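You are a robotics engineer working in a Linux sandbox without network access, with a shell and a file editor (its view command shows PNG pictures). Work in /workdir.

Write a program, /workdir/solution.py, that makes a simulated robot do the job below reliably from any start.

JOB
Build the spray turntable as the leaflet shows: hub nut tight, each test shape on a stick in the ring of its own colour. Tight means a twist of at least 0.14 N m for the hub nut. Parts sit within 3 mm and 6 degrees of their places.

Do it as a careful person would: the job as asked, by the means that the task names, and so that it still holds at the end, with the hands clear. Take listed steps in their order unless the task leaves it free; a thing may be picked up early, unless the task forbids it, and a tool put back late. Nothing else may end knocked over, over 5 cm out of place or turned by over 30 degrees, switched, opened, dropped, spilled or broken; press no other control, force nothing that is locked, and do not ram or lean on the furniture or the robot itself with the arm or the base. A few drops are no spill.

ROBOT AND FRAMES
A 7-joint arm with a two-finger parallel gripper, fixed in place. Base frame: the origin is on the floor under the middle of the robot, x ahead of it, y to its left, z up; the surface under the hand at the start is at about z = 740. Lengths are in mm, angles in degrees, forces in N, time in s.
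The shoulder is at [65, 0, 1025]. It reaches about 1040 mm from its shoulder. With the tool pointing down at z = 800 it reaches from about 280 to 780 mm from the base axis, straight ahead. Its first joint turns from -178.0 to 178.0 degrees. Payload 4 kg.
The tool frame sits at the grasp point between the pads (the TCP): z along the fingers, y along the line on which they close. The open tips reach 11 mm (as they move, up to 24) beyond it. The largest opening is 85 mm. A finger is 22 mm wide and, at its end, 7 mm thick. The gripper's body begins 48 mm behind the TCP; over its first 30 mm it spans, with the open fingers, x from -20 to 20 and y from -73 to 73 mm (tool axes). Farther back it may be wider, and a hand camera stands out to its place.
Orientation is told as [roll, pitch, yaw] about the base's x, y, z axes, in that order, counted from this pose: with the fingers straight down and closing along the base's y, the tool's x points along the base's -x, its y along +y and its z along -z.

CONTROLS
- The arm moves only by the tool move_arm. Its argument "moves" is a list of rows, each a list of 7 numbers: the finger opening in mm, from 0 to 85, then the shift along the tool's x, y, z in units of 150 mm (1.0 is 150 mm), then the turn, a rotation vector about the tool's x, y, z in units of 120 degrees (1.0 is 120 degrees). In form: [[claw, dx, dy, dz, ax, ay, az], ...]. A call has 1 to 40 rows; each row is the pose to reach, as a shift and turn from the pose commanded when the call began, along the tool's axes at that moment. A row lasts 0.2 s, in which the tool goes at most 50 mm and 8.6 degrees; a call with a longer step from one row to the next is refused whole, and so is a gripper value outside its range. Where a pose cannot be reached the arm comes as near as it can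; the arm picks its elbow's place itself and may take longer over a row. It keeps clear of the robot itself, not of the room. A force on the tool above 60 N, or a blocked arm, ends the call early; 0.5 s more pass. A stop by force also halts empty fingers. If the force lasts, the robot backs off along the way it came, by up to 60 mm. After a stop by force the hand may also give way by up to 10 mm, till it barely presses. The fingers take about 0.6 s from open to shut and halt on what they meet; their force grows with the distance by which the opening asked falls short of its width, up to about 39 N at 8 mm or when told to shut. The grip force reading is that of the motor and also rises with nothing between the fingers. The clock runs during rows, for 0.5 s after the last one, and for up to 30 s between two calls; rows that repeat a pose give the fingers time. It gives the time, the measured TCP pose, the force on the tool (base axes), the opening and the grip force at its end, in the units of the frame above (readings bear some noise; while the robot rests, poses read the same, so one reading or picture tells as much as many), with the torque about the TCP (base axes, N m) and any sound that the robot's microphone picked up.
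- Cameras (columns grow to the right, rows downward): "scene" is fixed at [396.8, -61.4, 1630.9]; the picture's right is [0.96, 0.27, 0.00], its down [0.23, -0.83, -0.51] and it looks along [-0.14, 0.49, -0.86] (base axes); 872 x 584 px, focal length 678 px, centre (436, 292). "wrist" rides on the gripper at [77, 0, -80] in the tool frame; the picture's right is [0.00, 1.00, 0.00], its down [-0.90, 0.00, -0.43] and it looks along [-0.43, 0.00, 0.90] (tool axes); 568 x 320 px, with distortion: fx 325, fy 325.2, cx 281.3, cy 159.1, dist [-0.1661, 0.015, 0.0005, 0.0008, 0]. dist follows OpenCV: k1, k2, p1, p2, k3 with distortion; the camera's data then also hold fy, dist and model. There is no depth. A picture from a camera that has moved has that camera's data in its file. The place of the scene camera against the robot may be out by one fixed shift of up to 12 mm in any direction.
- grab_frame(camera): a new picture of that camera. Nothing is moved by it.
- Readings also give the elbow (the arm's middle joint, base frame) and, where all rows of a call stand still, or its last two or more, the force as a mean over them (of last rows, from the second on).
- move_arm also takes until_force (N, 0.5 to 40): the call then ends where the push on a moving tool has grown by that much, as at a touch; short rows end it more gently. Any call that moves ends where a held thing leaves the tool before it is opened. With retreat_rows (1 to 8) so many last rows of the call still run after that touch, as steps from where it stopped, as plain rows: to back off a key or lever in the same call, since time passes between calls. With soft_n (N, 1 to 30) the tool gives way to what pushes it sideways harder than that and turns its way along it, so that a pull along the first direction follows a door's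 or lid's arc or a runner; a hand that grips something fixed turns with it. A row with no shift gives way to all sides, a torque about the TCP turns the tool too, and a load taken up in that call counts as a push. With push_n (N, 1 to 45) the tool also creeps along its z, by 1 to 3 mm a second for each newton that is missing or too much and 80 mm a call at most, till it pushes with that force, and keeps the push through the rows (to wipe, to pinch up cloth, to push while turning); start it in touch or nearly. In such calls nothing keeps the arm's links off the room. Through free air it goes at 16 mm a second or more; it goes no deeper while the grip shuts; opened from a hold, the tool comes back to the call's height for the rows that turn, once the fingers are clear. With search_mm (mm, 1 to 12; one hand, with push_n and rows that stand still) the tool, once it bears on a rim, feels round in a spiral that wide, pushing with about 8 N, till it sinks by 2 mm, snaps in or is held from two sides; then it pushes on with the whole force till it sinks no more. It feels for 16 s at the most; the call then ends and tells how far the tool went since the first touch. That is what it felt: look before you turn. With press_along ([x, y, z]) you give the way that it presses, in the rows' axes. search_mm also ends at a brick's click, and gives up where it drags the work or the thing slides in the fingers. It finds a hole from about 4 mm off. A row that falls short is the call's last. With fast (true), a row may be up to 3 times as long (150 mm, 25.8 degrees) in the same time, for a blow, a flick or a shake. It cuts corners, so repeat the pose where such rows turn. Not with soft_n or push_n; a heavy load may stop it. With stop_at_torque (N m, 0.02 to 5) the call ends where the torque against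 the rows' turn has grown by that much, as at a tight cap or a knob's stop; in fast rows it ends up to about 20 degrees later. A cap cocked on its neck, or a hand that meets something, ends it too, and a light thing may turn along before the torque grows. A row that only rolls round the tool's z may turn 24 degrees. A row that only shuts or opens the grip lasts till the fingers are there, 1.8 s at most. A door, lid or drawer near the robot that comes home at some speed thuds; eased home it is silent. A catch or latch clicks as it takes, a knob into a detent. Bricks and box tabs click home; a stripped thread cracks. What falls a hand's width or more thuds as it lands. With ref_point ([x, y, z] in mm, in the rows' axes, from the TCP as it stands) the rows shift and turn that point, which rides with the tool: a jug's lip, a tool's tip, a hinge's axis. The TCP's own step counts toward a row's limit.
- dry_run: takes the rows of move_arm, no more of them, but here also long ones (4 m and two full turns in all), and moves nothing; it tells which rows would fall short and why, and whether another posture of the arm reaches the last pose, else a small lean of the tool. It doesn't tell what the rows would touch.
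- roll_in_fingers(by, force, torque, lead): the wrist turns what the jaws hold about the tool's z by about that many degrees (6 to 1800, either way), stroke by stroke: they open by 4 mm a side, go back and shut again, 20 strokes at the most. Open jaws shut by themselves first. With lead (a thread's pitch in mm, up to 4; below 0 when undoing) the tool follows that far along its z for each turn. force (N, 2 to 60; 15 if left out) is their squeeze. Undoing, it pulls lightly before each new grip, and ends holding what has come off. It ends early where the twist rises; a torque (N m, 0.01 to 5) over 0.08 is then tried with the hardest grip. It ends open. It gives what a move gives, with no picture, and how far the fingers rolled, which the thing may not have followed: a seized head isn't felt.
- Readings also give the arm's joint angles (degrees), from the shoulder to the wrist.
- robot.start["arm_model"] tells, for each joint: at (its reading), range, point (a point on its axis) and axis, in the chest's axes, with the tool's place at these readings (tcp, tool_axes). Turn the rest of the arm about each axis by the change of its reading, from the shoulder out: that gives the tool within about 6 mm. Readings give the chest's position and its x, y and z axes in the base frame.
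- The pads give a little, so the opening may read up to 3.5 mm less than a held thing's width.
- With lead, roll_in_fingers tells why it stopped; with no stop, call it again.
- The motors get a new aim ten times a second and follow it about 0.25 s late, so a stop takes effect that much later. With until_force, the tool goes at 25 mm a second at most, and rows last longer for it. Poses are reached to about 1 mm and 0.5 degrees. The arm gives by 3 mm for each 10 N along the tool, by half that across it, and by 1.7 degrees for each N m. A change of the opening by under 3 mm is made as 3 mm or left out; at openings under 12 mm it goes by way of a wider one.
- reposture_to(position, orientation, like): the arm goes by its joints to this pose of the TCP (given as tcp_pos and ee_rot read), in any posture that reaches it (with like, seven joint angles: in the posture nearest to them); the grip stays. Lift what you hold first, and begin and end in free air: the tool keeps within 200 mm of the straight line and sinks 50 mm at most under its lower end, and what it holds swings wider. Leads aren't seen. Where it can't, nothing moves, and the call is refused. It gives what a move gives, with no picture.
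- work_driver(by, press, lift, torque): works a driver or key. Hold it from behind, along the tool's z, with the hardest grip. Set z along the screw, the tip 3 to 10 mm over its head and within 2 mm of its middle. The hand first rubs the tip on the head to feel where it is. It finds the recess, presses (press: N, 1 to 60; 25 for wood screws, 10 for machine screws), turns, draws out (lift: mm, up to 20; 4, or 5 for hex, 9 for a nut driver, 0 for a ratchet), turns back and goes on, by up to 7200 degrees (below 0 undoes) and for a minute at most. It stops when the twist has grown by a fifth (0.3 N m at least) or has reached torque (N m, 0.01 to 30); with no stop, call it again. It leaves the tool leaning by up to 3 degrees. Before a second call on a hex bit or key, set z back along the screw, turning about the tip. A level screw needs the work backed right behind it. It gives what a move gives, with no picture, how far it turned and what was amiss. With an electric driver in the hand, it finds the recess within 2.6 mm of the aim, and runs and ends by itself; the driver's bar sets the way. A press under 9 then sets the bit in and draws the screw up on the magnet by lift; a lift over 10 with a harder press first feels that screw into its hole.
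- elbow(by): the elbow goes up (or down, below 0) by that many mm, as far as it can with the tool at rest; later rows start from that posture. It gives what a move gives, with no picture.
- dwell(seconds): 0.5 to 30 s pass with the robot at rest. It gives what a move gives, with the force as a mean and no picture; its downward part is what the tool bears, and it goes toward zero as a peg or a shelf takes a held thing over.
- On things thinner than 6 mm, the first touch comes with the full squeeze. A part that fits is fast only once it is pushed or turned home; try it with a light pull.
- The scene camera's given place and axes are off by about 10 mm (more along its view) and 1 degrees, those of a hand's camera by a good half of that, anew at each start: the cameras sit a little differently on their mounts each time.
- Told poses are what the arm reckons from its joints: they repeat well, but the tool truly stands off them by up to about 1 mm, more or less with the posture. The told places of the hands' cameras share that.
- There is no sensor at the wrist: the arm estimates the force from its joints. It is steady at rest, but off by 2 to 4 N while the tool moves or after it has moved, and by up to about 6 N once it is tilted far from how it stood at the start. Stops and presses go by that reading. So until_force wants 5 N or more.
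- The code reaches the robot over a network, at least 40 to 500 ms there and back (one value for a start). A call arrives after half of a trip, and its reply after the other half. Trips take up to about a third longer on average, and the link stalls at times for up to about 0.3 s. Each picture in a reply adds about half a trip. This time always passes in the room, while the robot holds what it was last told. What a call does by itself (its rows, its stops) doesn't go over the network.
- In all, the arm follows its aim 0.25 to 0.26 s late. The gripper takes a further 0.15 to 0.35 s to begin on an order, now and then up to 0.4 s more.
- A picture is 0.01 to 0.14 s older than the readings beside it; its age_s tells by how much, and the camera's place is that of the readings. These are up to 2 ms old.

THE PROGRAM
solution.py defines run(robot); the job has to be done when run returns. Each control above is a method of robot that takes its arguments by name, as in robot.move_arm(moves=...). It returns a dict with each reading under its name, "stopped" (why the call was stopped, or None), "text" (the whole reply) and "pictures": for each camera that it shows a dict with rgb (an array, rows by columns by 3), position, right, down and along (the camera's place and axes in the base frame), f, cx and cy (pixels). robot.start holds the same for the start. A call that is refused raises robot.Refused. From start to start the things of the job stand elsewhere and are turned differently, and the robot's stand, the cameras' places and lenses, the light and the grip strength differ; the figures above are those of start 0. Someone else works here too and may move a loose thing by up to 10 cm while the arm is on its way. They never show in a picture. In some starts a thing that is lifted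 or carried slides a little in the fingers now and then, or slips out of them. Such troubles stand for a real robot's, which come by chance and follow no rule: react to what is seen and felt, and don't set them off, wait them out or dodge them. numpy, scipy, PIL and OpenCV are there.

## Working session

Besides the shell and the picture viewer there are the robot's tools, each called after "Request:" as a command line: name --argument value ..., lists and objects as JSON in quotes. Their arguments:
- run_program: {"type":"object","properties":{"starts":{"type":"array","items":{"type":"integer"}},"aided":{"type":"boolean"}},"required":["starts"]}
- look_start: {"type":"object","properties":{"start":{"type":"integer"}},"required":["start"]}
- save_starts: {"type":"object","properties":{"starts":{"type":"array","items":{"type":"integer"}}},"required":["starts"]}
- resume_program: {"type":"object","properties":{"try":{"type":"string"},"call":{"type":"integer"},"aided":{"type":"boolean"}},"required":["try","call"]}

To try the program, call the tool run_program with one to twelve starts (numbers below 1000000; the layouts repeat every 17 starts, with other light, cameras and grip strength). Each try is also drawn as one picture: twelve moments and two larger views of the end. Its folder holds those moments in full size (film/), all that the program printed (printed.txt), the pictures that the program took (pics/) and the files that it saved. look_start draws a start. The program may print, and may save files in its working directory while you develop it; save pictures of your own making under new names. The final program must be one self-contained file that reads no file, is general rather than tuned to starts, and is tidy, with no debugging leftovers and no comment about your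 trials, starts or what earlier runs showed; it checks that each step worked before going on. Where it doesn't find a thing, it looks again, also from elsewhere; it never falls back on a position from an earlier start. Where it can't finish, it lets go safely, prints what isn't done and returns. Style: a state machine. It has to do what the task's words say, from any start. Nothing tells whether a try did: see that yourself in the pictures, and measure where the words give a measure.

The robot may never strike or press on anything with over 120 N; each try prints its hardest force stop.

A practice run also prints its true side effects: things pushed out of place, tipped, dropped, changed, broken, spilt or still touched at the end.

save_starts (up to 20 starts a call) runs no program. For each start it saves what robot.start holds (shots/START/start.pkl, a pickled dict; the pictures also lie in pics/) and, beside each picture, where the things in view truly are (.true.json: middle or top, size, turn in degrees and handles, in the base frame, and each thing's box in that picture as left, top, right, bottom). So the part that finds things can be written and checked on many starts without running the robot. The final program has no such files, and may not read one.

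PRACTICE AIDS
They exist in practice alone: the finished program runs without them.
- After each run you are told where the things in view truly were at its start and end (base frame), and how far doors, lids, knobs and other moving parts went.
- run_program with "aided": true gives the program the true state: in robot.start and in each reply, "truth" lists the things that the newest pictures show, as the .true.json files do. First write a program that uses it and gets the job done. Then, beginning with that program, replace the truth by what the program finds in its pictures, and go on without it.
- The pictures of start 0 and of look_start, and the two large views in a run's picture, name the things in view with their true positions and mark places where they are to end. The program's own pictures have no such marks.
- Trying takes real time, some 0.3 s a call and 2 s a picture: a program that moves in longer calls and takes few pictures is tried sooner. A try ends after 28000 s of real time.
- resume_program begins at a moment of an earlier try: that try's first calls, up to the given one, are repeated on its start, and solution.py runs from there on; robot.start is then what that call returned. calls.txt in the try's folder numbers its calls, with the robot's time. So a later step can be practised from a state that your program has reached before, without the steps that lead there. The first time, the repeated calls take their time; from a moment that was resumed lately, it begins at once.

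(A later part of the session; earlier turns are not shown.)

```bash
cd /workdir && cat src/e_world.py src/g_cell.py dev.py
```

```text
# ---------------------------------------------------------------- room to move

class Relief:
    """The height of everything round a centre, from convex solids and single points, grown sideways by a margin."""
    SIZE = 1100

    def __init__(self, centre, solids, points=np.zeros((0, 3)), margin=0.0):
        self.corner = centre[:2] - self.SIZE * CELL / 2
        heights = np.full((self.SIZE, self.SIZE), TABLE, np.float32)
        heights[self.cells(points)] = points[:, 2]
        heights = cv2.dilate(heights, np.ones((3, 3)))
        drawn = np.full_like(heights, TABLE)
        for solid in sorted(solids, key=lambda s: s[:, 2].max()):
            hull = cv2.convexHull(np.int32(np.round(16 * (solid[:, :2] - self.corner) / CELL)))
            cv2.fillConvexPoly(drawn, hull, float(solid[:, 2].max()), shift=4)
        self.heights = cv2.dilate(np.maximum(heights, drawn), np.uint8(np.abs(offsets(margin, CELL)) <= margin))

    def cells(self, points):
        return tuple(np.clip(np.round((points[:, :2] - self.corner) / CELL).astype(int), 0, self.SIZE - 1).T[::-1])

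    def under(self, points):
        return self.heights[self.cells(points)]

    def gap(self, points):
        """The least height of the points above what is under them."""
        return (points[:, 2] - self.under(points)).min()


def view_pose(target, direction, distance, yaw):
    """The tool pose that puts the wrist camera at a distance and direction from a target, looking at it."""
    T = turn(yaw * Z) @ DOWN
    T = swing((T @ WRIST_CAMERA)[:3, 2], -direction) @ T
    return shift(target + distance * direction - spot(T @ WRIST_CAMERA)) @ T


def heading(azimuth, lean):
    return (turn(azimuth * Z) @ turn(lean * Y))[:3, 2]


def raised(tool, z):
    """The pose lifted to a height, and drawn toward the robot as far as its reach demands."""
    tool = shift(max(0.0, z - tool[2, 3]) * Z) @ tool
    w = wrist_of(tool) - SHOULDER
    excess = norm(w[:2]) - np.sqrt(max(728.0 ** 2 - w[2] ** 2, 0))
    return shift(-max(excess, 0) * unit(flat(w))) @ tool


def route(start, end, points, tight, wide):
    """Poses that lead from start to end within reach: clear of the tight relief near the ends, else well above the wide one."""
    def clear(T):
        near = min(norm((spot(T) - spot(stop))[:2]) for stop in (start, end)) < 40
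        return wide.gap(put(T, points)) > 15 or (near and tight.gap(put(T, points)) > least)

    def free(*stops):
        return all(reachable(T) and clear(T) for leg in pairwise(stops) for T in between(*leg, 15, straight=False))

    def above(stop):
        return [stop] + [raised(stop, z) for z in (830, 870, 900, 930, 980, 1060) if z > stop[2, 3] and free(stop, raised(stop, z))]

    least = min(4.0, *(tight.gap(put(T, points)) - 0.5 for T in (start, end)))
    inward = unit(flat(spot(start) + spot(end)))
    home = shift(430 * inward + 1030 * Z) @ turn((bearing_of(inward) - 180) * Z) @ DOWN
    pairs = sorted(product(above(start), above(end)), key=lambda pair: pair[0][2, 3] + pair[1][2, 3])
    for via, (up, down) in product(([], [home]), pairs):
        if free(up, *via, down):
            return [T for leg in pairwise([start, up, *via, down, end]) for T in between(*leg, straight=False) + [leg[1]]]
    return None


# ---------------------------------------------------------------- choosing a grasp

STANDOFF = 45.0
PLAY = 12.0
YAWS = [turn(yaw * Z) for yaw in range(0, 360, 15)]


@dataclass
class Plan:
    """How a part is to be held (its pose in the tool's frame) and where it is to go."""
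    grip: Grip
    held: np.ndarray
    goal: np.ndarray


def backed(tool, distance=STANDOFF):
    return tool @ shift(-distance * Z)


def strain(tool):
    """How awkward a pose is: its lean, and a little for its yaw away from the wrist's middle."""
    lean, yaw = lean_and_yaw(tool)
    return norm(lean) + 0.05 * abs(wrap(yaw - bearing_of(wrist_of(tool) - SHOULDER) + 180))


def covered(grip, held):
    x, _, z = put(held, grip.contact).T
    tip = tip_reach(grip.width)
    return np.mean((np.abs(x) < 10.5) & (z < tip - 0.3) & (z > tip - 35)) >= grip.share


def pinches(kind, pose):
    """Level grips on a part as it lies, between extreme points that face each other well enough not to slip."""
    for axis in circle(1) @ pose[:3, :3]:
        ends = kind.points[np.argsort(kind.points @ axis)[[0, -1]]]
        skew = angle_between(ends[1] - ends[0], axis)
        if skew < 22:
            yield Grip((ends[1] - ends[0]) @ axis, ends.mean(0), ends, 1.0, [axis], penalty=30 + 3 * skew)


def grasps(kind, pose, seating, failed):
    """The grips and tool poses that could take a part, the easiest first and those like the failed ones last."""
    if kind.round and tilt_of(pose) > 3:
        pose = pose @ turn((bearing_of(pose[2, :2])) * Z)
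    found = []
    for grip in kind.grips + ([] if seating or kind.round else list(pinches(kind, pose))):
        for axis, tilt in product(grip.axes, range(-180, 180, 5)):
            side = turn((bearing_of(axis) - 90) * Z) @ turn((90 - angle_between(axis, Z)) * X)
            tool = pose @ shift(grip.hold) @ side @ turn(tilt * Y) @ DOWN
            if (not seating or abs(tilt) <= grip.seating_tilt) and tool[2, 2] < -0.3 and abs(tool[2, 1]) < 0.45:
                depth = max(8, put(inv(tool) @ pose, grip.contact)[:, 2].max() + 4 if grip.penalty else 0)
                tool = tool @ shift((depth - tip_reach(grip.width)) * Z)
                likeness = sum(np.exp(-(norm(turn_of(inv(tool) @ T)) / 25) ** 2) for T in failed)
                found.append((strain(tool) + 0.5 * abs(tilt) * seating + grip.penalty + 30 * likeness, grip, tool))
    return [(grip, tool) for _, grip, tool in sorted(found, key=lambda f: f[0])]


def plan_move(kind, pose, choices, goals, rise, here, there):
    """A plan that takes a part with one of the grasps to one of the goals, clear of the reliefs here and there, or None."""
    def lifted(tool, points, relief):
        return shift(max(0.0, 1 - relief.gap(put(tool, points))) * Z) @ tool

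    def workable(tool, points, relief, lift):
        poses = [tool, backed(tool, 15), backed(tool, 30), backed(tool), shift(lift * Z) @ tool]
        return all(reachable(T) for T in poses) and all(relief.gap(put(T, points)) > 0.5 for T in poses)

    for grip, tool in choices:
        if not reachable(tool):
            continue
        points = hand_points(grip.width, grip.width + PLAY)
        tool = lifted(tool, points, here)
        first = inv(tool) @ pose
        if not (covered(grip, first) and workable(tool, points, here, 25)):
            continue
        for goal in sorted((goal for goal in goals if reachable(goal @ inv(first))), key=lambda goal: strain(goal @ inv(first))):
            held = inv(lifted(goal @ inv(first), points, there)) @ goal
            if (covered(grip, held) and workable(goal @ inv(held), points, there, rise)
                    and workable(pose @ inv(held), points, here, 25)):
                return Plan(grip, held, goal)
    return None


# ---------------------------------------------------------------- the workplace

@dataclass(eq=False)
class Part:
    name: str
    kind: Kind
    colour: str = None
    pose: np.ndarray = None
    moved: bool = False
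    delivered: bool = False
    done: bool = False
    tries: int = 0
    failed: list = field(default_factory=list)

    def solids(self):
        return [] if self.pose is None else [put(self.pose, solid) for solid in self.kind.solids]

    def middle(self):
        return put(self.pose, self.kind.middle)


SEAT_HEIGHTS = {BEARING: 17.0, PLATTER: 29.0, WASHER: 66.5, NUT: 70.0}
HOLE_DEPTH, SHAPE_ON_STICK = 11.3, 66.6


class Workplace:
    """What is known of the things on the table, and the arm's ways of looking and moving among them."""

    def __init__(self, robot):
        self.robot, self.arm = robot, Arm(robot)
        self.scene, self.wrist = Camera("scene"), Camera("wrist")
        self.foot = Part("foot", FOOT)
        self.bearing, self.platter = Part("thrust bearing", BEARING), Part("platter", PLATTER)
        self.washer, self.nut = Part("washer", WASHER), Part("hub nut", NUT)
        self.sticks = {colour: Part(f"stick for the {colour} ring", STICK, colour) for colour in RINGS}
        self.shapes = {colour: Part(f"{colour} shape", SHAPES[colour], colour) for colour in RINGS}
        self.parts = [self.bearing, self.platter, self.washer, self.nut, *self.sticks.values(), *self.shapes.values()]
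        self.board = self.leaflet = self.clutter = None
        self.load = self.held = None

    def seat(self, part):
        """Where a part belongs, given where its carrier stands now."""
        if part.kind in SEAT_HEIGHTS:
            return shift(spot(self.foot.pose) + SEAT_HEIGHTS[part.kind] * Z)
        ring = RINGS[part.colour]
        hole = self.platter.pose @ shift(ring - HOLE_DEPTH * Z)
        return hole if part.kind is STICK else hole @ shift(SHAPE_ON_STICK * Z) @ turn((bearing_of(ring) + 90) * Z)

    def overhang(self, colour):
        """How far a shape's centre of mass stands beside the foot of its stick, as the platter is never quite level."""
        return flat(put(self.seat(self.shapes[colour]), SHAPE_MASS_CENTRE) - spot(self.seat(self.sticks[colour])))

    def on_carrier(self, part):
        return self.platter.pose is not None and self.is_at(part, self.seat(part), 22, 25)

    def guesses(self, part):
        """Other poses that a part may have, near where it is thought to be."""
        if not self.on_carrier(part):
            place = shift(part.middle()) @ turn(bearing_of(part.pose[:2, 0]) * Z)
            lowest = put(part.pose, part.kind.points)[:, 2].min()
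            return [] if part.kind.round else resting_poses(part.kind, place, TABLE + 3 if lowest < BOARD_TOP + 15 else lowest)
        leans = circle(9, count=6) if part.colour else []
        return [self.seat(part)] + [turn_about(spot(self.seat(self.sticks[part.colour])), lean) @ self.seat(part) for lean in leans]

    def carrier(self):
        return self.platter if self.platter.done else self.foot

    def carry_along(self, before):
        """Lets the seated parts follow their carrier, which was in the pose before."""
        carrier = self.carrier()
        for part in self.parts:
            if part.done and part is not carrier:
                part.pose = carrier.pose @ inv(before) @ part.pose
        self.foot.pose = moved_to(self.foot.pose, flat(carrier.middle()) + self.foot.pose[2, 3] * Z)

    def measure_carrier(self, views):
        before = self.carrier().pose
        seen = self.measure(self.carrier(), views, freedom=(4, 4, 1, 1, 1, 8) if self.platter.done else (5, 5, 0, 0, 0, 0))
        self.carry_along(before)
        return seen

    def is_at(self, part, pose, distance, angle):
        off = angle_between(part.pose[:3, 2], pose[:3, 2]) if part.kind.round else norm(turn_of(inv(pose) @ part.pose))
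        return norm(part.middle() - put(pose, part.kind.middle)) < distance and off < angle

    def fixed_solids(self):
        leaflet = leaflet_solids(self.board @ shift((0, 185, -6)), 340) if self.leaflet is None else leaflet_solids(self.leaflet, 215)
        return [put(self.board, solid) for solid in BOARD.solids + FIXTURES] + leaflet

    def relief(self, margin, without=None, plus=()):
        solids = self.fixed_solids() + list(plus)
        if self.clutter is None:
            return Relief(spot(self.board), solids + [box((-2000, -2000, TABLE), (2000, 2000, TABLE + 88))], margin=margin)
        solids += [put(self.foot.pose, solid) for solid in FOOT.solids + SPINDLE]
        solids += [solid for part in self.parts if part not in (without, self.load) for solid in part.solids()]
        return Relief(spot(self.board), solids, self.clutter, margin)

    def moving_points(self):
        hand = hand_points(self.arm.width)
        return hand if self.load is None else np.vstack([hand, put(self.held, self.load.kind.bulk)])

    def go(self, choices, clearance=0.0):
        """Moves to the first of the poses that has a safe way to it, and returns it; None if there is none."""
        points, tight, wide = self.moving_points(), self.relief(3), self.relief(12)
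        free = (pose for pose in choices if reachable(pose) and (not clearance or wide.gap(put(pose, points)) > clearance))
        for pose in islice(free, 12):
            way = route(self.arm.aim, pose, points, tight, wide)
            if way and self.arm.follow(way):
                return pose
            require(not (way and self.arm.reply["stopped"]), "the arm was stopped on its way")
        return None

    def snap(self, camera=None):
        camera = camera or self.wrist
        reply = self.robot.grab_frame(camera=camera.name)
        view = View(camera, reply["pictures"][camera.name], self.arm.tool, self.arm.width)
        dev_view(view, reply)  #DEV
        return view

    def look_down(self, u, v, distance=390):
        """A view from high above a place on the board, or none if the arm cannot get there."""
        target, yaw = put(self.board, np.array([u, v, 0.0])), bearing_of(self.board[:2, 1]) - 180
        poses = (view_pose(target, heading(bearing_of(target - SHOULDER) + aside, -lean), distance, yaw)
                 for lean, aside in product(range(0, 49, 6), (0, 45, 90)))
        return [] if self.go(poses, 20) is None else [self.snap()]

    def look_round(self, target, distance=190, count=3):
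        """Close views of a place, from directions as different as the arm's reach allows."""
        yaw = bearing_of(target - SHOULDER) - 180
        poses = [view_pose(target, heading(azimuth, lean), distance + more, yaw + turned) for more, azimuth, lean, turned
                 in product((0, 50), range(0, 360, 30), (20, 38), (0, 45, -45, 90, -90))]
        views = []

        def cost(tool):
            way = spot(tool @ WRIST_CAMERA) - target
            novelty = min([55] + [angle_between(way, spot(view.pose) - target) for view in views])
            return 0.5 * strain(tool) + 0.4 * norm(way) + 0.03 * norm(turn_of(inv(self.arm.aim) @ tool)) - novelty

        while len(views) < count and self.go(sorted(poses, key=cost), 12) is not None:
            views.append(self.snap())
        require(len(views) > 1, "the camera cannot get near")
        return views

    def mask(self, views, part, level=None):
        """Hides the other parts that may stand in front of this one."""
        level = part.middle()[2] - 5 if level is None else level
        solids = [solid for other in self.parts if other is not part and other.pose is not None
                  and (other.middle()[2] > level or other is self.load) for solid in other.solids()]
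        for view in views:
            view.hide(solids)

    def measure(self, part, views, starts=(), freedom=(6, 6, 6, 10, 10, 10), least=0.5):
        """Updates a part's pose if every view shows it near where it was, and tells whether they do."""
        self.mask(views, part)
        pose = best_fit(part.kind, views, [part.pose, *starts], freedom)
        scores = [agreement(part.kind, [view], pose) for view in views]
        dev_measure(self, part, views, pose, scores)  #DEV
        if min(scores) < least:
            return False
        part.pose = pose
        return True

    def free_spot(self, part):
        """A clear place on the board where the hand can work easily."""
        places = level_grid(self.board, 40 - BOARD_HALF, BOARD_HALF - 40, BOARD_TOP, 10).reshape(-1, 3)
        places = places[np.argsort(np.abs(norm((places - SHOULDER)[:, :2]) - 470) + 0.3 * norm(places - spot(self.foot.pose)))]
        for room in (50, 30, 12):
            clear = self.relief(part.kind.radius + room, part).under(places) < BOARD_TOP + 2
            if clear.any():
                return places[clear][0]
        raise Trouble("there is no room on the board")


import pickle as _pickle, time as _time, traceback as _tb
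np.set_printoptions(precision=1, suppress=True, linewidth=200)
_D = dict(truth=[], n=0, views=[], t0=_time.time())
_NAMES = {'thrust bearing': 'thrust bearing', 'platter': 'platter', 'washer': 'washer', 'hub nut': 'hub nut', 'foot': 'turntable foot'}
def dev_log(*a):
    with open('log.txt', 'a') as f: print(*a, file=f)
def dev_state(job, state):
    dev_log('[%.0f] %s %s  (view %d)' % (job.arm.reply['t'], state.__name__.upper(), job.part.name if job.part else '', _D['n']))
    _D['job'] = job
    if state.__name__ in ('choose', 'search', 'carry', 'insert'):
        with open('states.pkl', 'ab') as f: _pickle.dump((_D['calls'], state.__name__, dev_pack(job)), f)
_KINDS = dict(foot=FOOT, bearing=BEARING, platter=PLATTER, washer=WASHER, nut=NUT, stick=STICK, **SHAPES)
def dev_pack(job):
    import zlib
    idx = lambda p: None if p is None else job.parts.index(p)
    plain = {k: v for k, v in vars(job).items() if v is None or isinstance(v, (bool, int, float, np.ndarray))}
    plain['clutter'] = None if job.clutter is None else np.int16(job.clutter)
    d = dict(plain=plain, parts=[{k: v for k, v in vars(p).items() if k != 'kind'} for p in job.parts + [job.foot]], part=idx(job.part), load=idx(job.load),
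             cam=(job.wrist.error, job.wrist.gains), arm=(job.arm.aim, job.arm.doubt, job.arm.opening),
             plan=None if job.plan is None or job.part is None or not any(g is job.plan.grip for g in job.part.kind.grips) else ([g is job.plan.grip for g in job.part.kind.grips].index(True), job.plan.held, job.plan.goal))
    return zlib.compress(_pickle.dumps(d))
def dev_unpack(job, blob):
    import zlib
    d = _pickle.loads(zlib.decompress(blob)); vars(job).update(d['plain']); job.clutter = np.float64(job.clutter)
    for p, v in zip(job.parts + [job.foot], d['parts']): vars(p).update(v)
    job.part, job.load = (None if d[k] is None else job.parts[d[k]] for k in ('part', 'load'))
    job.wrist.error, job.wrist.gains = d['cam']
    if d['arm']: job.arm.aim, job.arm.doubt, job.arm.opening = d['arm']
    if d['plan']: job.plan = Plan(job.part.kind.grips[d['plan'][0]], *d['plan'][1:])
class _Counted:
    def __init__(s, robot): s._r = robot; s.start = robot.start; s.Refused = robot.Refused; _D['calls'] = 0
    def __getattr__(s, name):
        def call(**k):
            r = getattr(s._r, name)(**k); _D['calls'] += 1
            return r
        return call
def dev_view(view, reply):
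    view.index = _D['n']; _D['n'] += 1; view.truth = reply.get('truth')
    with open('views.pkl', 'ab') as f:
        _pickle.dump(dict(cam=view.camera.name, pic={k: v for k, v in reply['pictures'][view.camera.name].items() if k != 'rgb'}, png=cv2.imencode('.png', view.raw)[1], tool=view.tool, width=view.width, truth=view.truth, error=view.camera.error, gains=view.camera.gains), f)
def _truth(part, view, pose):
    if not view.truth: return ''
    name = _NAMES.get(part.name, 'holding stick' if part.kind is STICK else 'test shape'); c = put(pose, part.kind.middle)
    ts = [t for t in view.truth if t['name'] == name]
    if not ts: return 'no truth'
    t = min(ts, key=lambda t: norm(np.array(t['centre']) - c))
    return 'err %s tilt %s yaw %s' % (c - t['centre'], t['tilt'], t['yaw'])
def dev_measure(job, part, views, pose, scores):
    dev_log('  measure', part.name, put(pose, part.kind.middle), 'tilt %.1f yaw %.1f' % (tilt_of(pose), bearing_of(pose[:2, 0])), ' '.join('%.2f' % s for s in scores), _truth(part, views[-1], pose))
    with open('fits.pkl', 'ab') as f: _pickle.dump(('measure', part.name, [v.index for v in views], pose), f)
def dev_hand(job, view, pose, held):
    kind = job.load.kind; seen = inv(view.tool) @ pose
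    dev_log('  hand', put(seen, kind.middle) - put(held, kind.middle), turn_of(seen @ inv(held)), 'ag %.2f w %.1f' % (agreement(kind, [view], pose), view.width), _truth(job.load, view, view.tool @ held))
    if norm(flat(spot(view.tool) - spot(job.foot.pose))) < 90:
        c = job.carrier(); clear = view.clear; view.hide([put(view.tool @ held, s) for s in kind.solids] + [s for p in job.parts if p.done and p.colour for s in p.solids()])
        dev_log('  carrier %.2f n %d' % (agreement(c.kind, [view], c.pose), len(Match(view, c.pose, c.kind, 3.0).weights))); view.clear = clear
    with open('fits.pkl', 'ab') as f: _pickle.dump(('held', job.load.name, [view.index], view.tool @ held), f)
    with open('fits.pkl', 'ab') as f: _pickle.dump(('hand', job.load.name, [view.index], pose), f)
def dev_plan(job):
    p = job.plan; a, b = job.part.pose @ inv(p.held), p.goal @ inv(p.held)
    dev_log('  plan', 'seat' if job.seating else 'stage %s tilt %.0f' % (spot(p.goal), tilt_of(p.goal)), 'w', p.grip.width, 'lean %.0f > %.0f' % (180 - tilt_of(a), 180 - tilt_of(b)), 'hold', put(p.held, p.grip.hold) - (tip_reach(p.grip.width) - 8) * Z)
def dev_stock(job, views):
    dev_log('  stock', 'cam', job.wrist.error, 'foot', spot(job.foot.pose), 'leaflet', None if job.leaflet is None else spot(inv(job.board) @ job.leaflet), 'missing', [p.name for p in job.parts if p.pose is None])
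    G = level_grid(job.board, (-750, -250), (750, 400), 0, 2)
    cv2.imwrite('relief.png', np.uint8(np.clip((job.relief(3).under(G.reshape(-1, 3)).reshape(G.shape[:2]) - 740) * 2.5, 0, 255))[::-1])
_run = run
def run(robot):
    try:
        _run(_Counted(robot))
    except Exception:
        dev_log(_tb.format_exc()); print(_tb.format_exc()[-600:])
    dev_log('real %.0f s' % (_time.time() - _D['t0']))
def dev_resume(job, state):
    if '_RESUME' not in globals(): return state
    dev_unpack(job, _RESUME[1]); return getattr(job, _RESUME[0])
```

Request:
run_program --starts '[0,1,6,9,2,11]' --aided true

```text
start 0: the program ran to its end; ended at 1355 s after 454 calls; force stops 0; side effects: none; picture: runs/026_start0/film.png
truly, at the start (base frame, mm): thrust bearing middle [72.0, 580.0, 752.0], turned 160.0 degrees; platter middle [20.0, 799.0, 764.0], turned -157.0 degrees; washer middle [-39.0, 576.0, 755.0], turned -45.0 degrees; holding stick middle [407.0, 425.0, 785.0], turned -45.0 degrees; test shape middle [521.0, 214.0, 763.0], turned -15.0 degrees; holding stick middle [446.0, 386.0, 785.0], turned -45.0 degrees; test shape middle [410.0, 225.0, 763.0], turned 50.0 degrees; holding stick middle [485.0, 347.0, 785.0], turned -45.0 degrees; test shape middle [438.0, 175.0, 763.0], turned -139.0 degrees; holding stick middle [524.0, 308.0, 785.0], turned -45.0 degrees; test shape middle [453.0, 467.0, 763.0], turned -67.0 degrees; hub nut middle [117.0, 655.0, 754.0], turned -51.0 degrees; turntable foot middle [218.0, 501.0, 786.0], turned -45.0 degrees; turntable board middle [211.0, 494.0, 750.0], turned -45.0 degrees
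truly, at the end (base frame, mm): platter middle [218.0, 501.0, 793.0], turned -48.0 degrees; washer middle [217.0, 501.0, 814.0], turned -156.0 degrees; holding stick middle [279.0, 498.0, 820.0], turned -22.0 degrees; test shape middle [153.0, 503.0, 860.0], turned -93.0 degrees; holding stick middle [220.0, 563.0, 817.0], turned -14.0 degrees; test shape middle [212.0, 439.0, 862.0], turned -3.0 degrees; holding stick middle [155.0, 504.0, 815.0], turned -15.0 degrees; test shape middle [277.0, 498.0, 864.0], turned 88.0 degrees; holding stick middle [213.0, 439.0, 817.0], turned -3.0 degrees; test shape middle [218.0, 563.0, 862.0], turned 178.0 degrees; hub nut middle [218.0, 501.0, 824.0], turned -66.0 degrees; turntable board middle [211.0, 494.0, 750.0], turned -45.0 degrees; turntable leaflet middle [534.0, 659.0, 873.0], turned -38.0 degrees
The turntable is built.

start 1: the program ran to its end; ended at 289 s after 129 calls; force stops 0; side effects: none; picture: runs/026_start1/film.png
truly, at the start (base frame, mm): thrust bearing middle [2.0, 483.0, 752.0], turned 165.0 degrees; platter middle [4.0, 763.0, 764.0], turned -35.0 degrees; washer middle [-110.0, 647.0, 755.0], turned -45.0 degrees; holding stick middle [336.0, 495.0, 785.0], turned -45.0 degrees; test shape middle [404.0, 583.0, 757.0], turned -31.0 degrees; holding stick middle [375.0, 456.0, 785.0], turned -45.0 degrees; test shape middle [493.0, 297.0, 759.0], turned 165.0 degrees; holding stick middle [414.0, 418.0, 785.0], turned -45.0 degrees; test shape middle [298.0, 389.0, 763.0], turned 136.0 degrees; holding stick middle [453.0, 379.0, 785.0], turned -45.0 degrees; test shape middle [186.0, 416.0, 763.0], turned -109.0 degrees; hub nut middle [-28.0, 584.0, 754.0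], turned -151.0 degrees; ink middle [554.0, 278.0, 777.0], turned -45.0 degrees; thinner middle [607.0, 232.0, 777.0], turned -45.0 degrees; fixative middle [628.0, 303.0, 777.0], turned -45.0 degrees; folded white t-shirt middle [610.0, 31.0, 771.0], turned -44.0 degrees
truly, at the end (base frame, mm): thrust bearing middle [109.0, 547.0, 764.0], turned 149.0 degrees; platter middle [4.0, 763.0, 764.0], turned -35.0 degrees; washer middle [-110.0, 647.0, 755.0], turned -45.0 degrees; holding stick middle [336.0, 495.0, 785.0], turned -45.0 degrees; test shape middle [404.0, 583.0, 757.0], turned -31.0 degrees; holding stick middle [375.0, 456.0, 785.0], turned -45.0 degrees; test shape middle [493.0, 297.0, 759.0], turned 165.0 degrees; holding stick middle [414.0, 418.0, 785.0], turned -45.0 degrees; test shape middle [298.0, 389.0, 763.0], turned 136.0 degrees; holding stick middle [453.0, 379.0, 785.0], turned -45.0 degrees; test shape middle [186.0, 416.0, 763.0], turned -109.0 degrees; hub nut middle [-28.0, 584.0, 754.0], turned -151.0 degrees; turntable foot middle [147.0, 571.0, 786.0], turned -45.0 degrees; turntable board middle [140.0, 564.0, 750.0], turned -45.0 degrees
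thrust bearing: the arm was stopped on its way
thrust bearing: the camera cannot get near
solution.py", line 1141, in run
    state = state()
  File "solution.py", line 1240, in search
    self.take_stock(views)
    ~~~~~~~~~~~~~~~^^^^^^^
  File "solution.py", line 1194, in take_stock
    self.find(part, views)
    ~~~~~~~~~^^^^^^^^^^^^^
  File "solution.py", line 1218, in find
    found.append(candidate(part.kind, views, self.guesses(part)))
                 ~~~~~~~~~^^^^^^^^^^^^^^^^^^^^^^^^^^^^^^^^^^^^^^
  File "solution.py", line 908, in candidate
    near = views_on(views, put(starts[0], kind.middle))
                               ~~~~~~^^^
IndexError: list index out of range

start 6: the program ran to its end; ended at 1817 s after 537 calls; force stops 0; side effects: none; picture: runs/026_start6/film.png
truly, at the start (base frame, mm): thrust bearing middle [218.0, 524.0, 752.0], turned -57.0 degrees; platter middle [193.0, 876.0, 764.0], turned 58.0 degrees; washer middle [103.0, 647.0, 755.0], turned -45.0 degrees; holding stick middle [548.0, 495.0, 785.0], turned -45.0 degrees; test shape middle [614.0, 245.0, 763.0], turned 87.0 degrees; holding stick middle [587.0, 456.0, 785.0], turned -45.0 degrees; test shape middle [595.0, 369.0, 763.0], turned 18.0 degrees; holding stick middle [626.0, 418.0, 785.0], turned -45.0 degrees; test shape middle [773.0, 345.0, 757.0], turned -149.0 degrees; holding stick middle [665.0, 379.0, 785.0], turned -45.0 degrees; test shape middle [492.0, 485.0, 763.0], turned 133.0 degrees; hub nut middle [177.0, 657.0, 754.0], turned 5.0 degrees; turntable foot middle [359.0, 571.0, 786.0], turned -45.0 degrees; turntable board middle [352.0, 564.0, 750.0], turned -45.0 degrees
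truly, at the end (base frame, mm): platter middle [359.0, 571.0, 793.0], turned -47.0 degrees; holding stick middle [420.0, 570.0, 820.0], turned -29.0 degrees; test shape middle [614.0, 245.0, 763.0], turned 87.0 degrees; holding stick middle [360.0, 633.0, 817.0], turned -29.0 degrees; test shape middle [595.0, 369.0, 763.0], turned 18.0 degrees; holding stick middle [471.0, 534.0, 752.0], turned -31.0 degrees; test shape middle [773.0, 345.0, 757.0], turned -149.0 degrees; holding stick middle [296.0, 574.0, 815.0], turned -61.0 degrees; test shape middle [496.0, 484.0, 763.0], turned 118.0 degrees; hub nut middle [359.0, 571.0, 824.0], turned -11.0 degrees; pad box middle [83.0, 1010.0, 754.0], turned 43.0 degrees; polish tin middle [20.0, 1059.0, 753.0], turned -45.0 degrees
truly, parts that move: brown carton right bottom flap turns from 90 (shut) to 0 (open) degrees: -0 at the start, -0 to -0 on the way, -0 at the end; brown carton right top flap turns from 90 (shut) to 0 (open) degrees: -0 at the start, -0 to -0 on the way, -0 at the end; brown carton right wall turns from 90 (shut) to 0 (open) degrees: 2 at the start, 2 to 2 on the way, 2 at the end
stick for the red ring: the arm was stopped on its way
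stick for the yellow ring: no grasp reaches it
stick for the yellow ring: no grasp reaches it
Not done: stick for the yellow ring, green shape, blue shape, red shape, yellow shape

start 9: the program ran to its end; ended at 2044 s after 775 calls; force stops 0; side effects: none; picture: runs/026_start9/film.png
truly, at the start (base frame, mm): thrust bearing middle [255.0, 366.0, 752.0], turned 149.0 degrees; platter middle [144.0, 712.0, 764.0], turned 138.0 degrees; washer middle [32.0, 576.0, 755.0], turned -45.0 degrees; holding stick middle [478.0, 425.0, 785.0], turned -45.0 degrees; test shape middle [634.0, 364.0, 763.0], turned -52.0 degrees; holding stick middle [517.0, 386.0, 785.0], turned -45.0 degrees; test shape middle [453.0, 489.0, 763.0], turned 29.0 degrees; holding stick middle [555.0, 347.0, 785.0], turned -45.0 degrees; test shape middle [402.0, 389.0, 763.0], turned -28.0 degrees; holding stick middle [594.0, 308.0, 785.0], turned -45.0 degrees; test shape middle [580.0, 110.0, 754.0], turned -169.0 degrees; hub nut middle [-100.0, 640.0, 754.0], turned 158.0 degrees; ink middle [695.0, 207.0, 777.0], turned -45.0 degrees; thinner middle [748.0, 161.0, 777.0], turned -45.0 degrees
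truly, at the end (base frame, mm): platter middle [288.0, 500.0, 793.0], turned -49.0 degrees; washer middle [287.0, 501.0, 814.0], turned -119.0 degrees; holding stick middle [349.0, 495.0, 820.0], turned -30.0 degrees; test shape middle [223.0, 505.0, 860.0], turned -95.0 degrees; holding stick middle [291.0, 562.0, 818.0], turned -25.0 degrees; test shape middle [273.0, 437.0, 862.0], turned -5.0 degrees; holding stick middle [225.0, 505.0, 815.0], turned -4.0 degrees; test shape middle [347.0, 496.0, 864.0], turned 86.0 degrees; holding stick middle [279.0, 438.0, 817.0], turned -34.0 degrees; test shape middle [289.0, 562.0, 862.0], turned 176.0 degrees; hub nut middle [288.0, 500.0, 824.0], turned 106.0 degrees; turntable foot middle [288.0, 500.0, 786.0], turned -53.0 degrees; turntable board middle [281.0, 494.0, 750.0], turned -45.0 degrees; turntable leaflet middle [575.0, 677.0, 873.0], turned -47.0 degrees
truly, parts that move: brown carton right bottom flap turns from 90 (shut) to 0 (open) degrees: -0 at the start, -0 to -0 on the way, -0 at the end; brown carton right wall turns from 90 (shut) to 0 (open) degrees: 2 at the start, 2 to 2 on the way, 2 at the end
Not done: yellow shape

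start 2: the program ran to its end; ended at 1402 s after 462 calls; force stops 0; side effects: none; picture: runs/026_start2/film.png
truly, at the start (base frame, mm): thrust bearing middle [491.0, 676.0, 752.0], turned -160.0 degrees; platter middle [702.0, 638.0, 764.0], turned -164.0 degrees; washer middle [480.0, 535.0, 755.0], turned -90.0 degrees; holding stick middle [688.0, 113.0, 785.0], turned -90.0 degrees; test shape middle [773.0, 32.0, 763.0], turned 60.0 degrees; holding stick middle [688.0, 58.0, 785.0], turned -90.0 degrees; test shape middle [540.0, 11.0, 763.0], turned 115.0 degrees; holding stick middle [688.0, 3.0, 785.0], turned -90.0 degrees; test shape middle [490.0, -91.0, 763.0], turned -46.0 degrees; holding stick middle [688.0, -52.0, 785.0], turned -90.0 degrees; test shape middle [632.0, -119.0, 763.0], turned -11.0 degrees; hub nut middle [419.0, 311.0, 754.0], turned -109.0 degrees; turntable foot middle [608.0, 300.0, 786.0], turned -90.0 degrees; turntable board middle [598.0, 300.0, 750.0], turned -90.0 degrees
truly, at the end (base frame, mm): platter middle [606.0, 300.0, 793.0], turned -94.0 degrees; washer middle [606.0, 299.0, 814.0], turned -3.0 degrees; holding stick middle [646.0, 254.0, 820.0], turned -76.0 degrees; test shape middle [564.0, 349.0, 860.0], turned -139.0 degrees; holding stick middle [652.0, 341.0, 817.0], turned -63.0 degrees; test shape middle [556.0, 263.0, 862.0], turned -49.0 degrees; holding stick middle [565.0, 348.0, 815.0], turned -64.0 degrees; test shape middle [644.0, 255.0, 864.0], turned 41.0 degrees; holding stick middle [558.0, 261.0, 818.0], turned -63.0 degrees; test shape middle [651.0, 342.0, 862.0], turned 131.0 degrees; hub nut middle [606.0, 300.0, 824.0], turned -139.0 degrees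; turntable board middle [598.0, 300.0, 750.0], turned -90.0 degrees; turntable leaflet middle [949.0, 299.0, 873.0], turned -90.0 degrees
truly, parts that move: brown carton right bottom flap turns from 90 (shut) to 0 (open) degrees: -0 at the start, -0 to -0 on the way, -0 at the end; brown carton right wall turns from 90 (shut) to 0 (open) degrees: 2 at the start, 2 to 2 on the way, 2 at the end
The turntable is built.

start 11: the program ran to its end; ended at 1354 s after 481 calls; force stops 0; side effects: none; picture: runs/026_start11/film.png
truly, at the start (base frame, mm): thrust bearing middle [319.0, 439.0, 751.0], turned 2.0 degrees; platter middle [535.0, 539.0, 764.0], turned -97.0 degrees; washer middle [380.0, 585.0, 755.0], turned -90.0 degrees; holding stick middle [588.0, 163.0, 785.0], turned -90.0 degrees; test shape middle [650.0, 199.0, 763.0], turned 33.0 degrees; holding stick middle [588.0, 108.0, 785.0], turned -90.0 degrees; test shape middle [401.0, 219.0, 763.0], turned 88.0 degrees; holding stick middle [588.0, 53.0, 785.0], turned -90.0 degrees; test shape middle [473.0, -67.0, 763.0], turned 67.0 degrees; holding stick middle [588.0, -2.0, 785.0], turned -90.0 degrees; test shape middle [424.0, 65.0, 763.0], turned -75.0 degrees; hub nut middle [364.0, 715.0, 754.0], turned 98.0 degrees; turntable foot middle [508.0, 350.0, 786.0], turned -90.0 degrees; turntable board middle [498.0, 350.0, 750.0], turned -90.0 degrees; turntable leaflet middle [810.0, 310.0, 873.0], turned -90.0 degrees
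truly, at the end (base frame, mm): platter middle [508.0, 350.0, 793.0], turned -92.0 degrees; holding stick middle [549.0, 306.0, 820.0], turned -75.0 degrees; test shape middle [464.0, 398.0, 860.0], turned -137.0 degrees; holding stick middle [553.0, 393.0, 817.0], turned -64.0 degrees; test shape middle [460.0, 310.0, 862.0], turned -47.0 degrees; holding stick middle [465.0, 397.0, 815.0], turned -47.0 degrees; test shape middle [548.0, 307.0, 864.0], turned 43.0 degrees; holding stick middle [462.0, 309.0, 817.0], turned -47.0 degrees; test shape middle [551.0, 394.0, 862.0], turned 133.0 degrees; hub nut middle [508.0, 350.0, 824.0], turned 82.0 degrees; turntable board middle [498.0, 350.0, 750.0], turned -90.0 degrees; turntable leaflet middle [810.0, 310.0, 873.0], turned -90.0 degrees
truly, parts that move: brown carton right wall turns from 90 (shut) to 0 (open) degrees: 2 at the start, 2 to 2 on the way, 2 at the end; brown carton right bottom flap turns from 90 (shut) to 0 (open) degrees: -0 at the start, -0 to -0 on the way, -0 at the end
The turntable is built.
```

```bash
cd /workdir && cut -c1-700 runs/026_start1/log.txt | head -60
```

```text
[0] ORIENT   (view 0)
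[0] SURVEY   (view 1)
  stock cam [-2.2  2.7 -0.3 -0.3  0.5 -0.5] foot [146.9 571.7 746.5] leaflet [-111.   237.1   -6.5] missing []
[67] CHOOSE   (view 15)
[67] EXAMINE thrust bearing  (view 15)
  measure thrust bearing [  2.1 483.6 752.4] tilt 0.5 yaw 0.2 0.89 0.89 0.89 err [0.1 0.6 0.4] tilt 0 yaw 165.0
[116] PLAN_STEP thrust bearing  (view 18)
  plan seat w 41.6 lean 0 > 0 hold [ 0.  0. -0.]
[116] PICK thrust bearing  (view 18)
  measure thrust bearing [  2.1 483.6 752.2] tilt 0.8 yaw 0.2 0.93 0.81 0.86 0.84 err [0.1 0.6 0.2] tilt 0 yaw 165.0
  width 40.3
  hand [ 0.5 -0.1 -1. ] [-0.1 -0.8 -0. ] ag 0.98 w 40.3 err [0.3 0.6 0.2] tilt 0 yaw 165.0
[131] CARRY thrust bearing  (view 20)
  STOP stopped in row 9: the held thing left the tool; the commanded pose is now the measured one orce: [-0.4, 1.5, 0.9]
torque: [-0.17, -0.15, -0.11]
width: 29.2
grasp_force: 0.0
joint angles: [56.5, 57.6, -56.9, 70.4, 46.8, 75.2, -36.2]
elbow: [262.0, 289.0, 1254.9]
joints allow a turn about the tool's z of: [200.0, -220.0]
chest position: [-0.0, 0.0, 1024.7]
chest axes: [[1.0, 0.0, 0.0], [0.0, 1.0, 0.0], [0.0, 0.0, 1.0]]
stopped in row 9: the held thing left the tool; the commanded pose is now the measured one to [146.9 571.9 862.3] (array([-0.1,  0. ,  0. ]), np.float64(-105.00000000000381))
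TROUBLE the arm was stopped on its way
[133] RECOVER thrust bearing  (view 20)
[137] SEARCH thrust bearing  (view 20)
  STOP None 0.3, -0.18]
width: 41.0
grasp_force: 0.0
joint angles: [-81.4, -5.9, -169.1, 109.3, 21.2, 47.4, -55.5]
elbow: [36.1, 41.0, 1443.0]
out of reach, approached as far as the arm can: row 4 (row 4: the arm would meet the robot's body; short by 33.0 mm and 1.0 degrees)
joints allow a turn about the tool's z of: [0.0, -230.0]
chest position: [-0.0, 0.0, 1024.7]
chest axes: [[1.0, 0.0, 0.0], [0.0, 1.0, 0.0], [0.0, 0.0, 1.0]] to [  -4.1  564.2 1030.1] (array([ 21.1, -14.1,   0. ]), np.float64(-137.67701039816916))
  STOP None .32, -0.19]
width: 41.0
grasp_force: 0.1
joint angles: [-81.4, -5.8, -169.0, 109.3, 21.1, 47.4, -55.5]
elbow: [36.1, 41.0, 1443.0]
out of reach, approached as far as the arm can: row 3 (row 3: the arm would meet the robot's body; short by 30.0 mm and 1.0 degrees)
joints allow a turn about the tool's z of: [0.0, -230.0]
chest position: [-0.0, 0.0, 1024.7]
chest axes: [[1.0, 0.0, 0.0], [0.0, 1.0, 0.0], [0.0, 0.0, 1.0]] to [   2.8  585.8 1032.5] (array([ 17. , -12.5,   0. ]), np.float64(-136.66769380133962))
  STOP None .28, -0.17]
width: 41.0
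grasp_force: 0.0
joint angles: [-81.4, -5.8, -169.0, 109.3, 21.1, 47.4, -55.5]
elbow: [36.1, 41.0, 1443.0]
out of reach, approached as far as the arm can: row 3 (row 3: the arm would meet the robot's body; short by 34.0 mm and 2.0 degrees)
joints allow a turn about the tool's z of: [0.0, -230.0]
chest position: [-0.0, 0.0, 1024.7]
chest axes: [[1.0, 0.0, 0.0], [0.0, 1.0, 0.0], [0.0, 0.0, 1.0]] to [  18.2  546.2 1026. ] (array([ 24.3, -10.2,   0. ]), np.float64(-140.36877539973102))
  STOP None .33, -0.19]
width: 41.0
grasp_force: 0.0
joint angles: [-81.4, -5.8, -169.0, 109.3, 21.1, 47.4, -55.5]
elbow: [36.1, 41.0, 1443.0]
out of reach, approached as far as the arm can: row 3 (row 3: the arm would meet the robot's body; short by 28.0 mm and 2.0 degrees)
joints allow a turn about the tool's z of: [0.0, -230.0]
```

```bash
cd /workdir && grep -n -A70 'PICK stick for the red' runs/026_start6/log.txt | cut -c1-650 | head -110
```

```text
130:[752] PICK stick for the red ring  (view 72)
131-  measure stick for the red ring [626.2 417.6 785.7] tilt 0.4 yaw -45.0 0.85 0.81 0.77 0.69 err [ 0.2 -0.4  0.7] tilt 0 yaw -45.0
132-  width 11.5
133-  hand [ 3.1 -0.2 -4.8] [-0.3 -2.8 -0. ] ag 0.90 w 11.5 err [-0.  -0.  -0.3] tilt 0 yaw -45.0
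134-[769] CARRY stick for the red ring  (view 74)
135-  STOP stopped in row 10: the held thing left the tool; the commanded pose is now the measured one .3]
136-torque: [-0.23, -0.22, 0.0]
137-width: 0.0
138-grasp_force: 23.2
139-joint angles: [67.7, 50.6, 27.1, 56.2, -19.8, 76.4, 13.7]
140-elbow: [190.1, 300.3, 1290.3]
141-joints allow a turn about the tool's z of: [200.0, -180.0]
142-chest position: [-0.1, 0.1, 1024.7]
143-chest axes: [[1.0, -0.0002, 0.0002], [0.0002, 1.0, -0.0001], [-0.0002, 0.0001, 1.0]]
144-stopped in row 10: the held thing left the tool; the commanded pose is now the measured one to [295.9 572.4 865.4] (array([-0.6, -1.9,  0. ]), np.float64(-105.49550952525254))
145-TROUBLE the arm was stopped on its way
146-[772] RECOVER stick for the red ring  (view 74)
147-[775] SEARCH stick for the red ring  (view 74)
148-  stock cam [-1.3  5.1  0.   0.3  0.2 -0.2] foot [359.4 571.1 746.2] leaflet [ 90.7 246.1  -6.2] missing []
149-[809] CHOOSE stick for the red ring  (view 82)
150-[809] EXAMINE stick for the red ring  (view 82)
151-  measure stick for the red ring [665.2 378.5 785. ] tilt 0.3 yaw -44.4 0.75 0.88 0.86 err [ 0.2 -0.5 -0. ] tilt 0 yaw -45.0
152-[856] PLAN_STEP stick for the red ring  (view 85)
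153-  plan seat w 12 lean 0 > 2 hold [ 0. -0. -0.]
154:[856] PICK stick for the red ring  (view 85)
155-  measure stick for the red ring [665.1 378.6 785.5] tilt 0.3 yaw -44.4 0.75 0.87 0.84 0.82 err [ 0.1 -0.4  0.5] tilt 0 yaw -45.0
156-  width 11.5
157-  hand [ 2.7 -0.2 -4.3] [-0.3 -3.  -0. ] ag 0.87 w 11.5 err [-0.2 -0.5 -0.5] tilt 0 yaw -45.0
158-[874] CARRY stick for the red ring  (view 87)
159-  hand [ 3.5 -0.2 -4.3] [-0.2 -1.9 -0. ] ag 0.95 w 11.5 err [-0.2 -0.6 -0.6] tilt 2 yaw -61.0
160-  carrier 0.94 n 174
161-[880] INSERT stick for the red ring  (view 88)
162-  insert [0. 0. 0.] left 0.0 [-0.5, 0.6, 0.3] [ 0.3 -0.2 -0.4]
163-[884] TURN_PLATTER stick for the red ring  (view 88)
164-[884] SETTLE stick for the red ring  (view 88)
165-[886] RELEASE stick for the red ring  (view 88)
166-[892] INSPECT stick for the red ring  (view 88)
167-  measure platter [359.5 571.1 793.5] tilt 2.0 yaw -46.9 0.98 0.98 0.97 err [0.5 0.1 0.5] tilt 2 yaw -47.0
168-  measure stick for the red ring [296.  573.4 814.6] tilt 1.7 yaw -60.4 0.81 0.87 0.94 err [ 0.  -0.6 -0.4] tilt 2 yaw -61.0
169-  seat stick for the red ring True [-0.7 -0.  -0.6] [  0.1   0.6 -13.5]
170-[913] CHOOSE stick for the red ring  (view 91)
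171-[913] EXAMINE stick for the yellow ring  (view 91)
172-  measure stick for the yellow ring [466.  526.5 752.7] tilt 89.9 yaw -29.5 0.69 0.62 0.77 err [-5.  -7.5  0.7] tilt 90 yaw -31.0
173-[930] PLAN_STEP stick for the yellow ring  (view 94)
174-TROUBLE no grasp reaches it
175-[930] RECOVER stick for the yellow ring  (view 94)
176-[934] SEARCH stick for the yellow ring  (view 94)
177-  stock cam [-1.3  5.1  0.   0.3  0.2 -0.2] foot [359.6 571.1 746.2] leaflet [ 90.7 246.1  -6.2] missing ['stick for the yellow ring']
178-[973] CHOOSE stick for the yellow ring  (view 102)
179-[973] SEARCH stick for the yellow ring  (view 102)
180-  stock cam [-1.3  5.1  0.   0.3  0.2 -0.2] foot [359.6 571.  746.2] leaflet [ 90.7 246.1  -6.2] missing []
181-[1025] CHOOSE stick for the yellow ring  (view 110)
182-[1025] EXAMINE stick for the yellow ring  (view 110)
183-  measure stick for the yellow ring [467.3 528.1 753.2] tilt 89.6 yaw 145.5 0.75 0.18 0.74 err [-3.7 -5.9  1.2] tilt 90 yaw -31.0
184-[1063] SEARCH stick for the yellow ring  (view 113)
185-  stock cam [-1.3  5.1  0.   0.3  0.2 -0.2] foot [359.7 571.1 746.2] leaflet [ 90.7 246.1  -6.2] missing []
186-[1097] CHOOSE stick for the yellow ring  (view 121)
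187-[1097] EXAMINE stick for the yellow ring  (view 121)
188-  measure stick for the yellow ring [467.  527.8 753. ] tilt 90.0 yaw -29.5 0.71 0.80 0.71 err [-4.  -6.2  1. ] tilt 90 yaw -31.0
189-[1140] PLAN_STEP stick for the yellow ring  (view 124)
190-TROUBLE no grasp reaches it
191-[1140] RECOVER stick for the yellow ring  (view 124)
192-[1144] SEARCH stick for the yellow ring  (view 124)
193-  stock cam [-1.3  5.1  0.   0.3  0.2 -0.2] foot [359.5 571.1 746.2] leaflet [ 90.7 246.1  -6.2] missing []
194-[1184] CHOOSE stick for the yellow ring  (view 132)
195-[1184] EXAMINE stick for the yellow ring  (view 132)
196-  measure stick for the yellow ring [468.7 530.3 752.3] tilt 89.7 yaw 131.7 0.74 0.15 0.72 err [-2.3 -3.7  0.3] tilt 90 yaw -31.0
197-[1224] SEARCH stick for the yellow ring  (view 135)
198-  stock cam [-1.3  5.1  0.   0.3  0.2 -0.2] foot [359.6 571.  746.2] leaflet [ 90.7 246.1  -6.2] missing []
199-[1256] CHOOSE stick for the yellow ring  (view 143)
200-[1256] EXAMINE stick for the yellow ring  (view 143)
201-  measure stick for the yellow ring [467.3 528.4 752.6] tilt 91.1 yaw -51.2 0.74 0.24 0.82 err [-3.7 -5.6  0.6] tilt 90 yaw -31.0
202-[1301] SEARCH stick for the yellow ring  (view 146)
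203-  stock cam [-1.3  5.1  0.   0.3  0.2 -0.2] foot [359.5 571.1 746.2] leaflet [ 90.7 246.1  -6.2] missing ['stick for the yellow ring']
204-[1335] CHOOSE stick for the yellow ring  (view 154)
205-[1335] SEARCH stick for the yellow ring  (view 154)
206-  stock cam [-1.3  5.1  0.   0.3  0.2 -0.2] foot [359.6 571.1 746.2] leaflet [ 90.7 246.1  -6.2] missing []
207-[1394] CHOOSE stick for the yellow ring  (view 162)
208-[1394] EXAMINE stick for the yellow ring  (view 162)
209-  measure stick for the yellow ring [470.4 533.6 752.3] tilt 88.7 yaw 113.9 0.77 0.38 0.82 err [-0.6 -0.4  0.3] tilt 90 yaw -31.0
210-[1437] SEARCH stick for the yellow ring  (view 165)
211-  stock cam [-1.3  5.1  0.   0.3  0.2 -0.2] foot [359.6 571.1 746.2] leaflet [ 90.7 246.1  -6.2] missing []
212-[1469] CHOOSE stick for the yellow ring  (view 173)
213-[1469] EXAMINE stick for the yellow ring  (view 173)
214-  measure stick for the yellow ring [465.  525.3 751.7] tilt 87.2 yaw 99.7 0.76 0.23 0.81 err [-6.  -8.7 -0.3] tilt 90 yaw -31.0
215-[1514] SEARCH stick for the yellow ring  (view 176)
216-  stock cam [-1.3  5.1  0.   0.3  0.2 -0.2] foot [359.8 571.1 746.2] leaflet [ 90.7 246.1  -6.2] missing []
217-[1548] CHOOSE stick for the yellow ring  (view 184)
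218-[1548] EXAMINE stick for the yellow ring  (view 184)
219-  measure stick for the yellow ring [467.5 528.5 753.1] tilt 90.1 yaw -31.9 0.74 0.23 0.68 err [-3.5 -5.5  1.1] tilt 90 yaw -31.0
220-[1592] SEARCH stick for the yellow ring  (view 187)
221-  stock cam [-1.3  5.1  0.   0.3  0.2 -0.2] foot [359.8 571.1 746.2] leaflet [ 90.7 246.1  -6.2] missing []
222-[1631] CHOOSE stick for the yellow ring  (view 195)
223-[1631] EXAMINE stick for the yellow ring  (view 195)
224-  measure stick for the yellow ring [466.7 527.4 752.4] tilt 89.7 yaw 143.1 0.72 0.14 0.73 err [-4.3 -6.6  0.4] tilt 90 yaw -31.0
```

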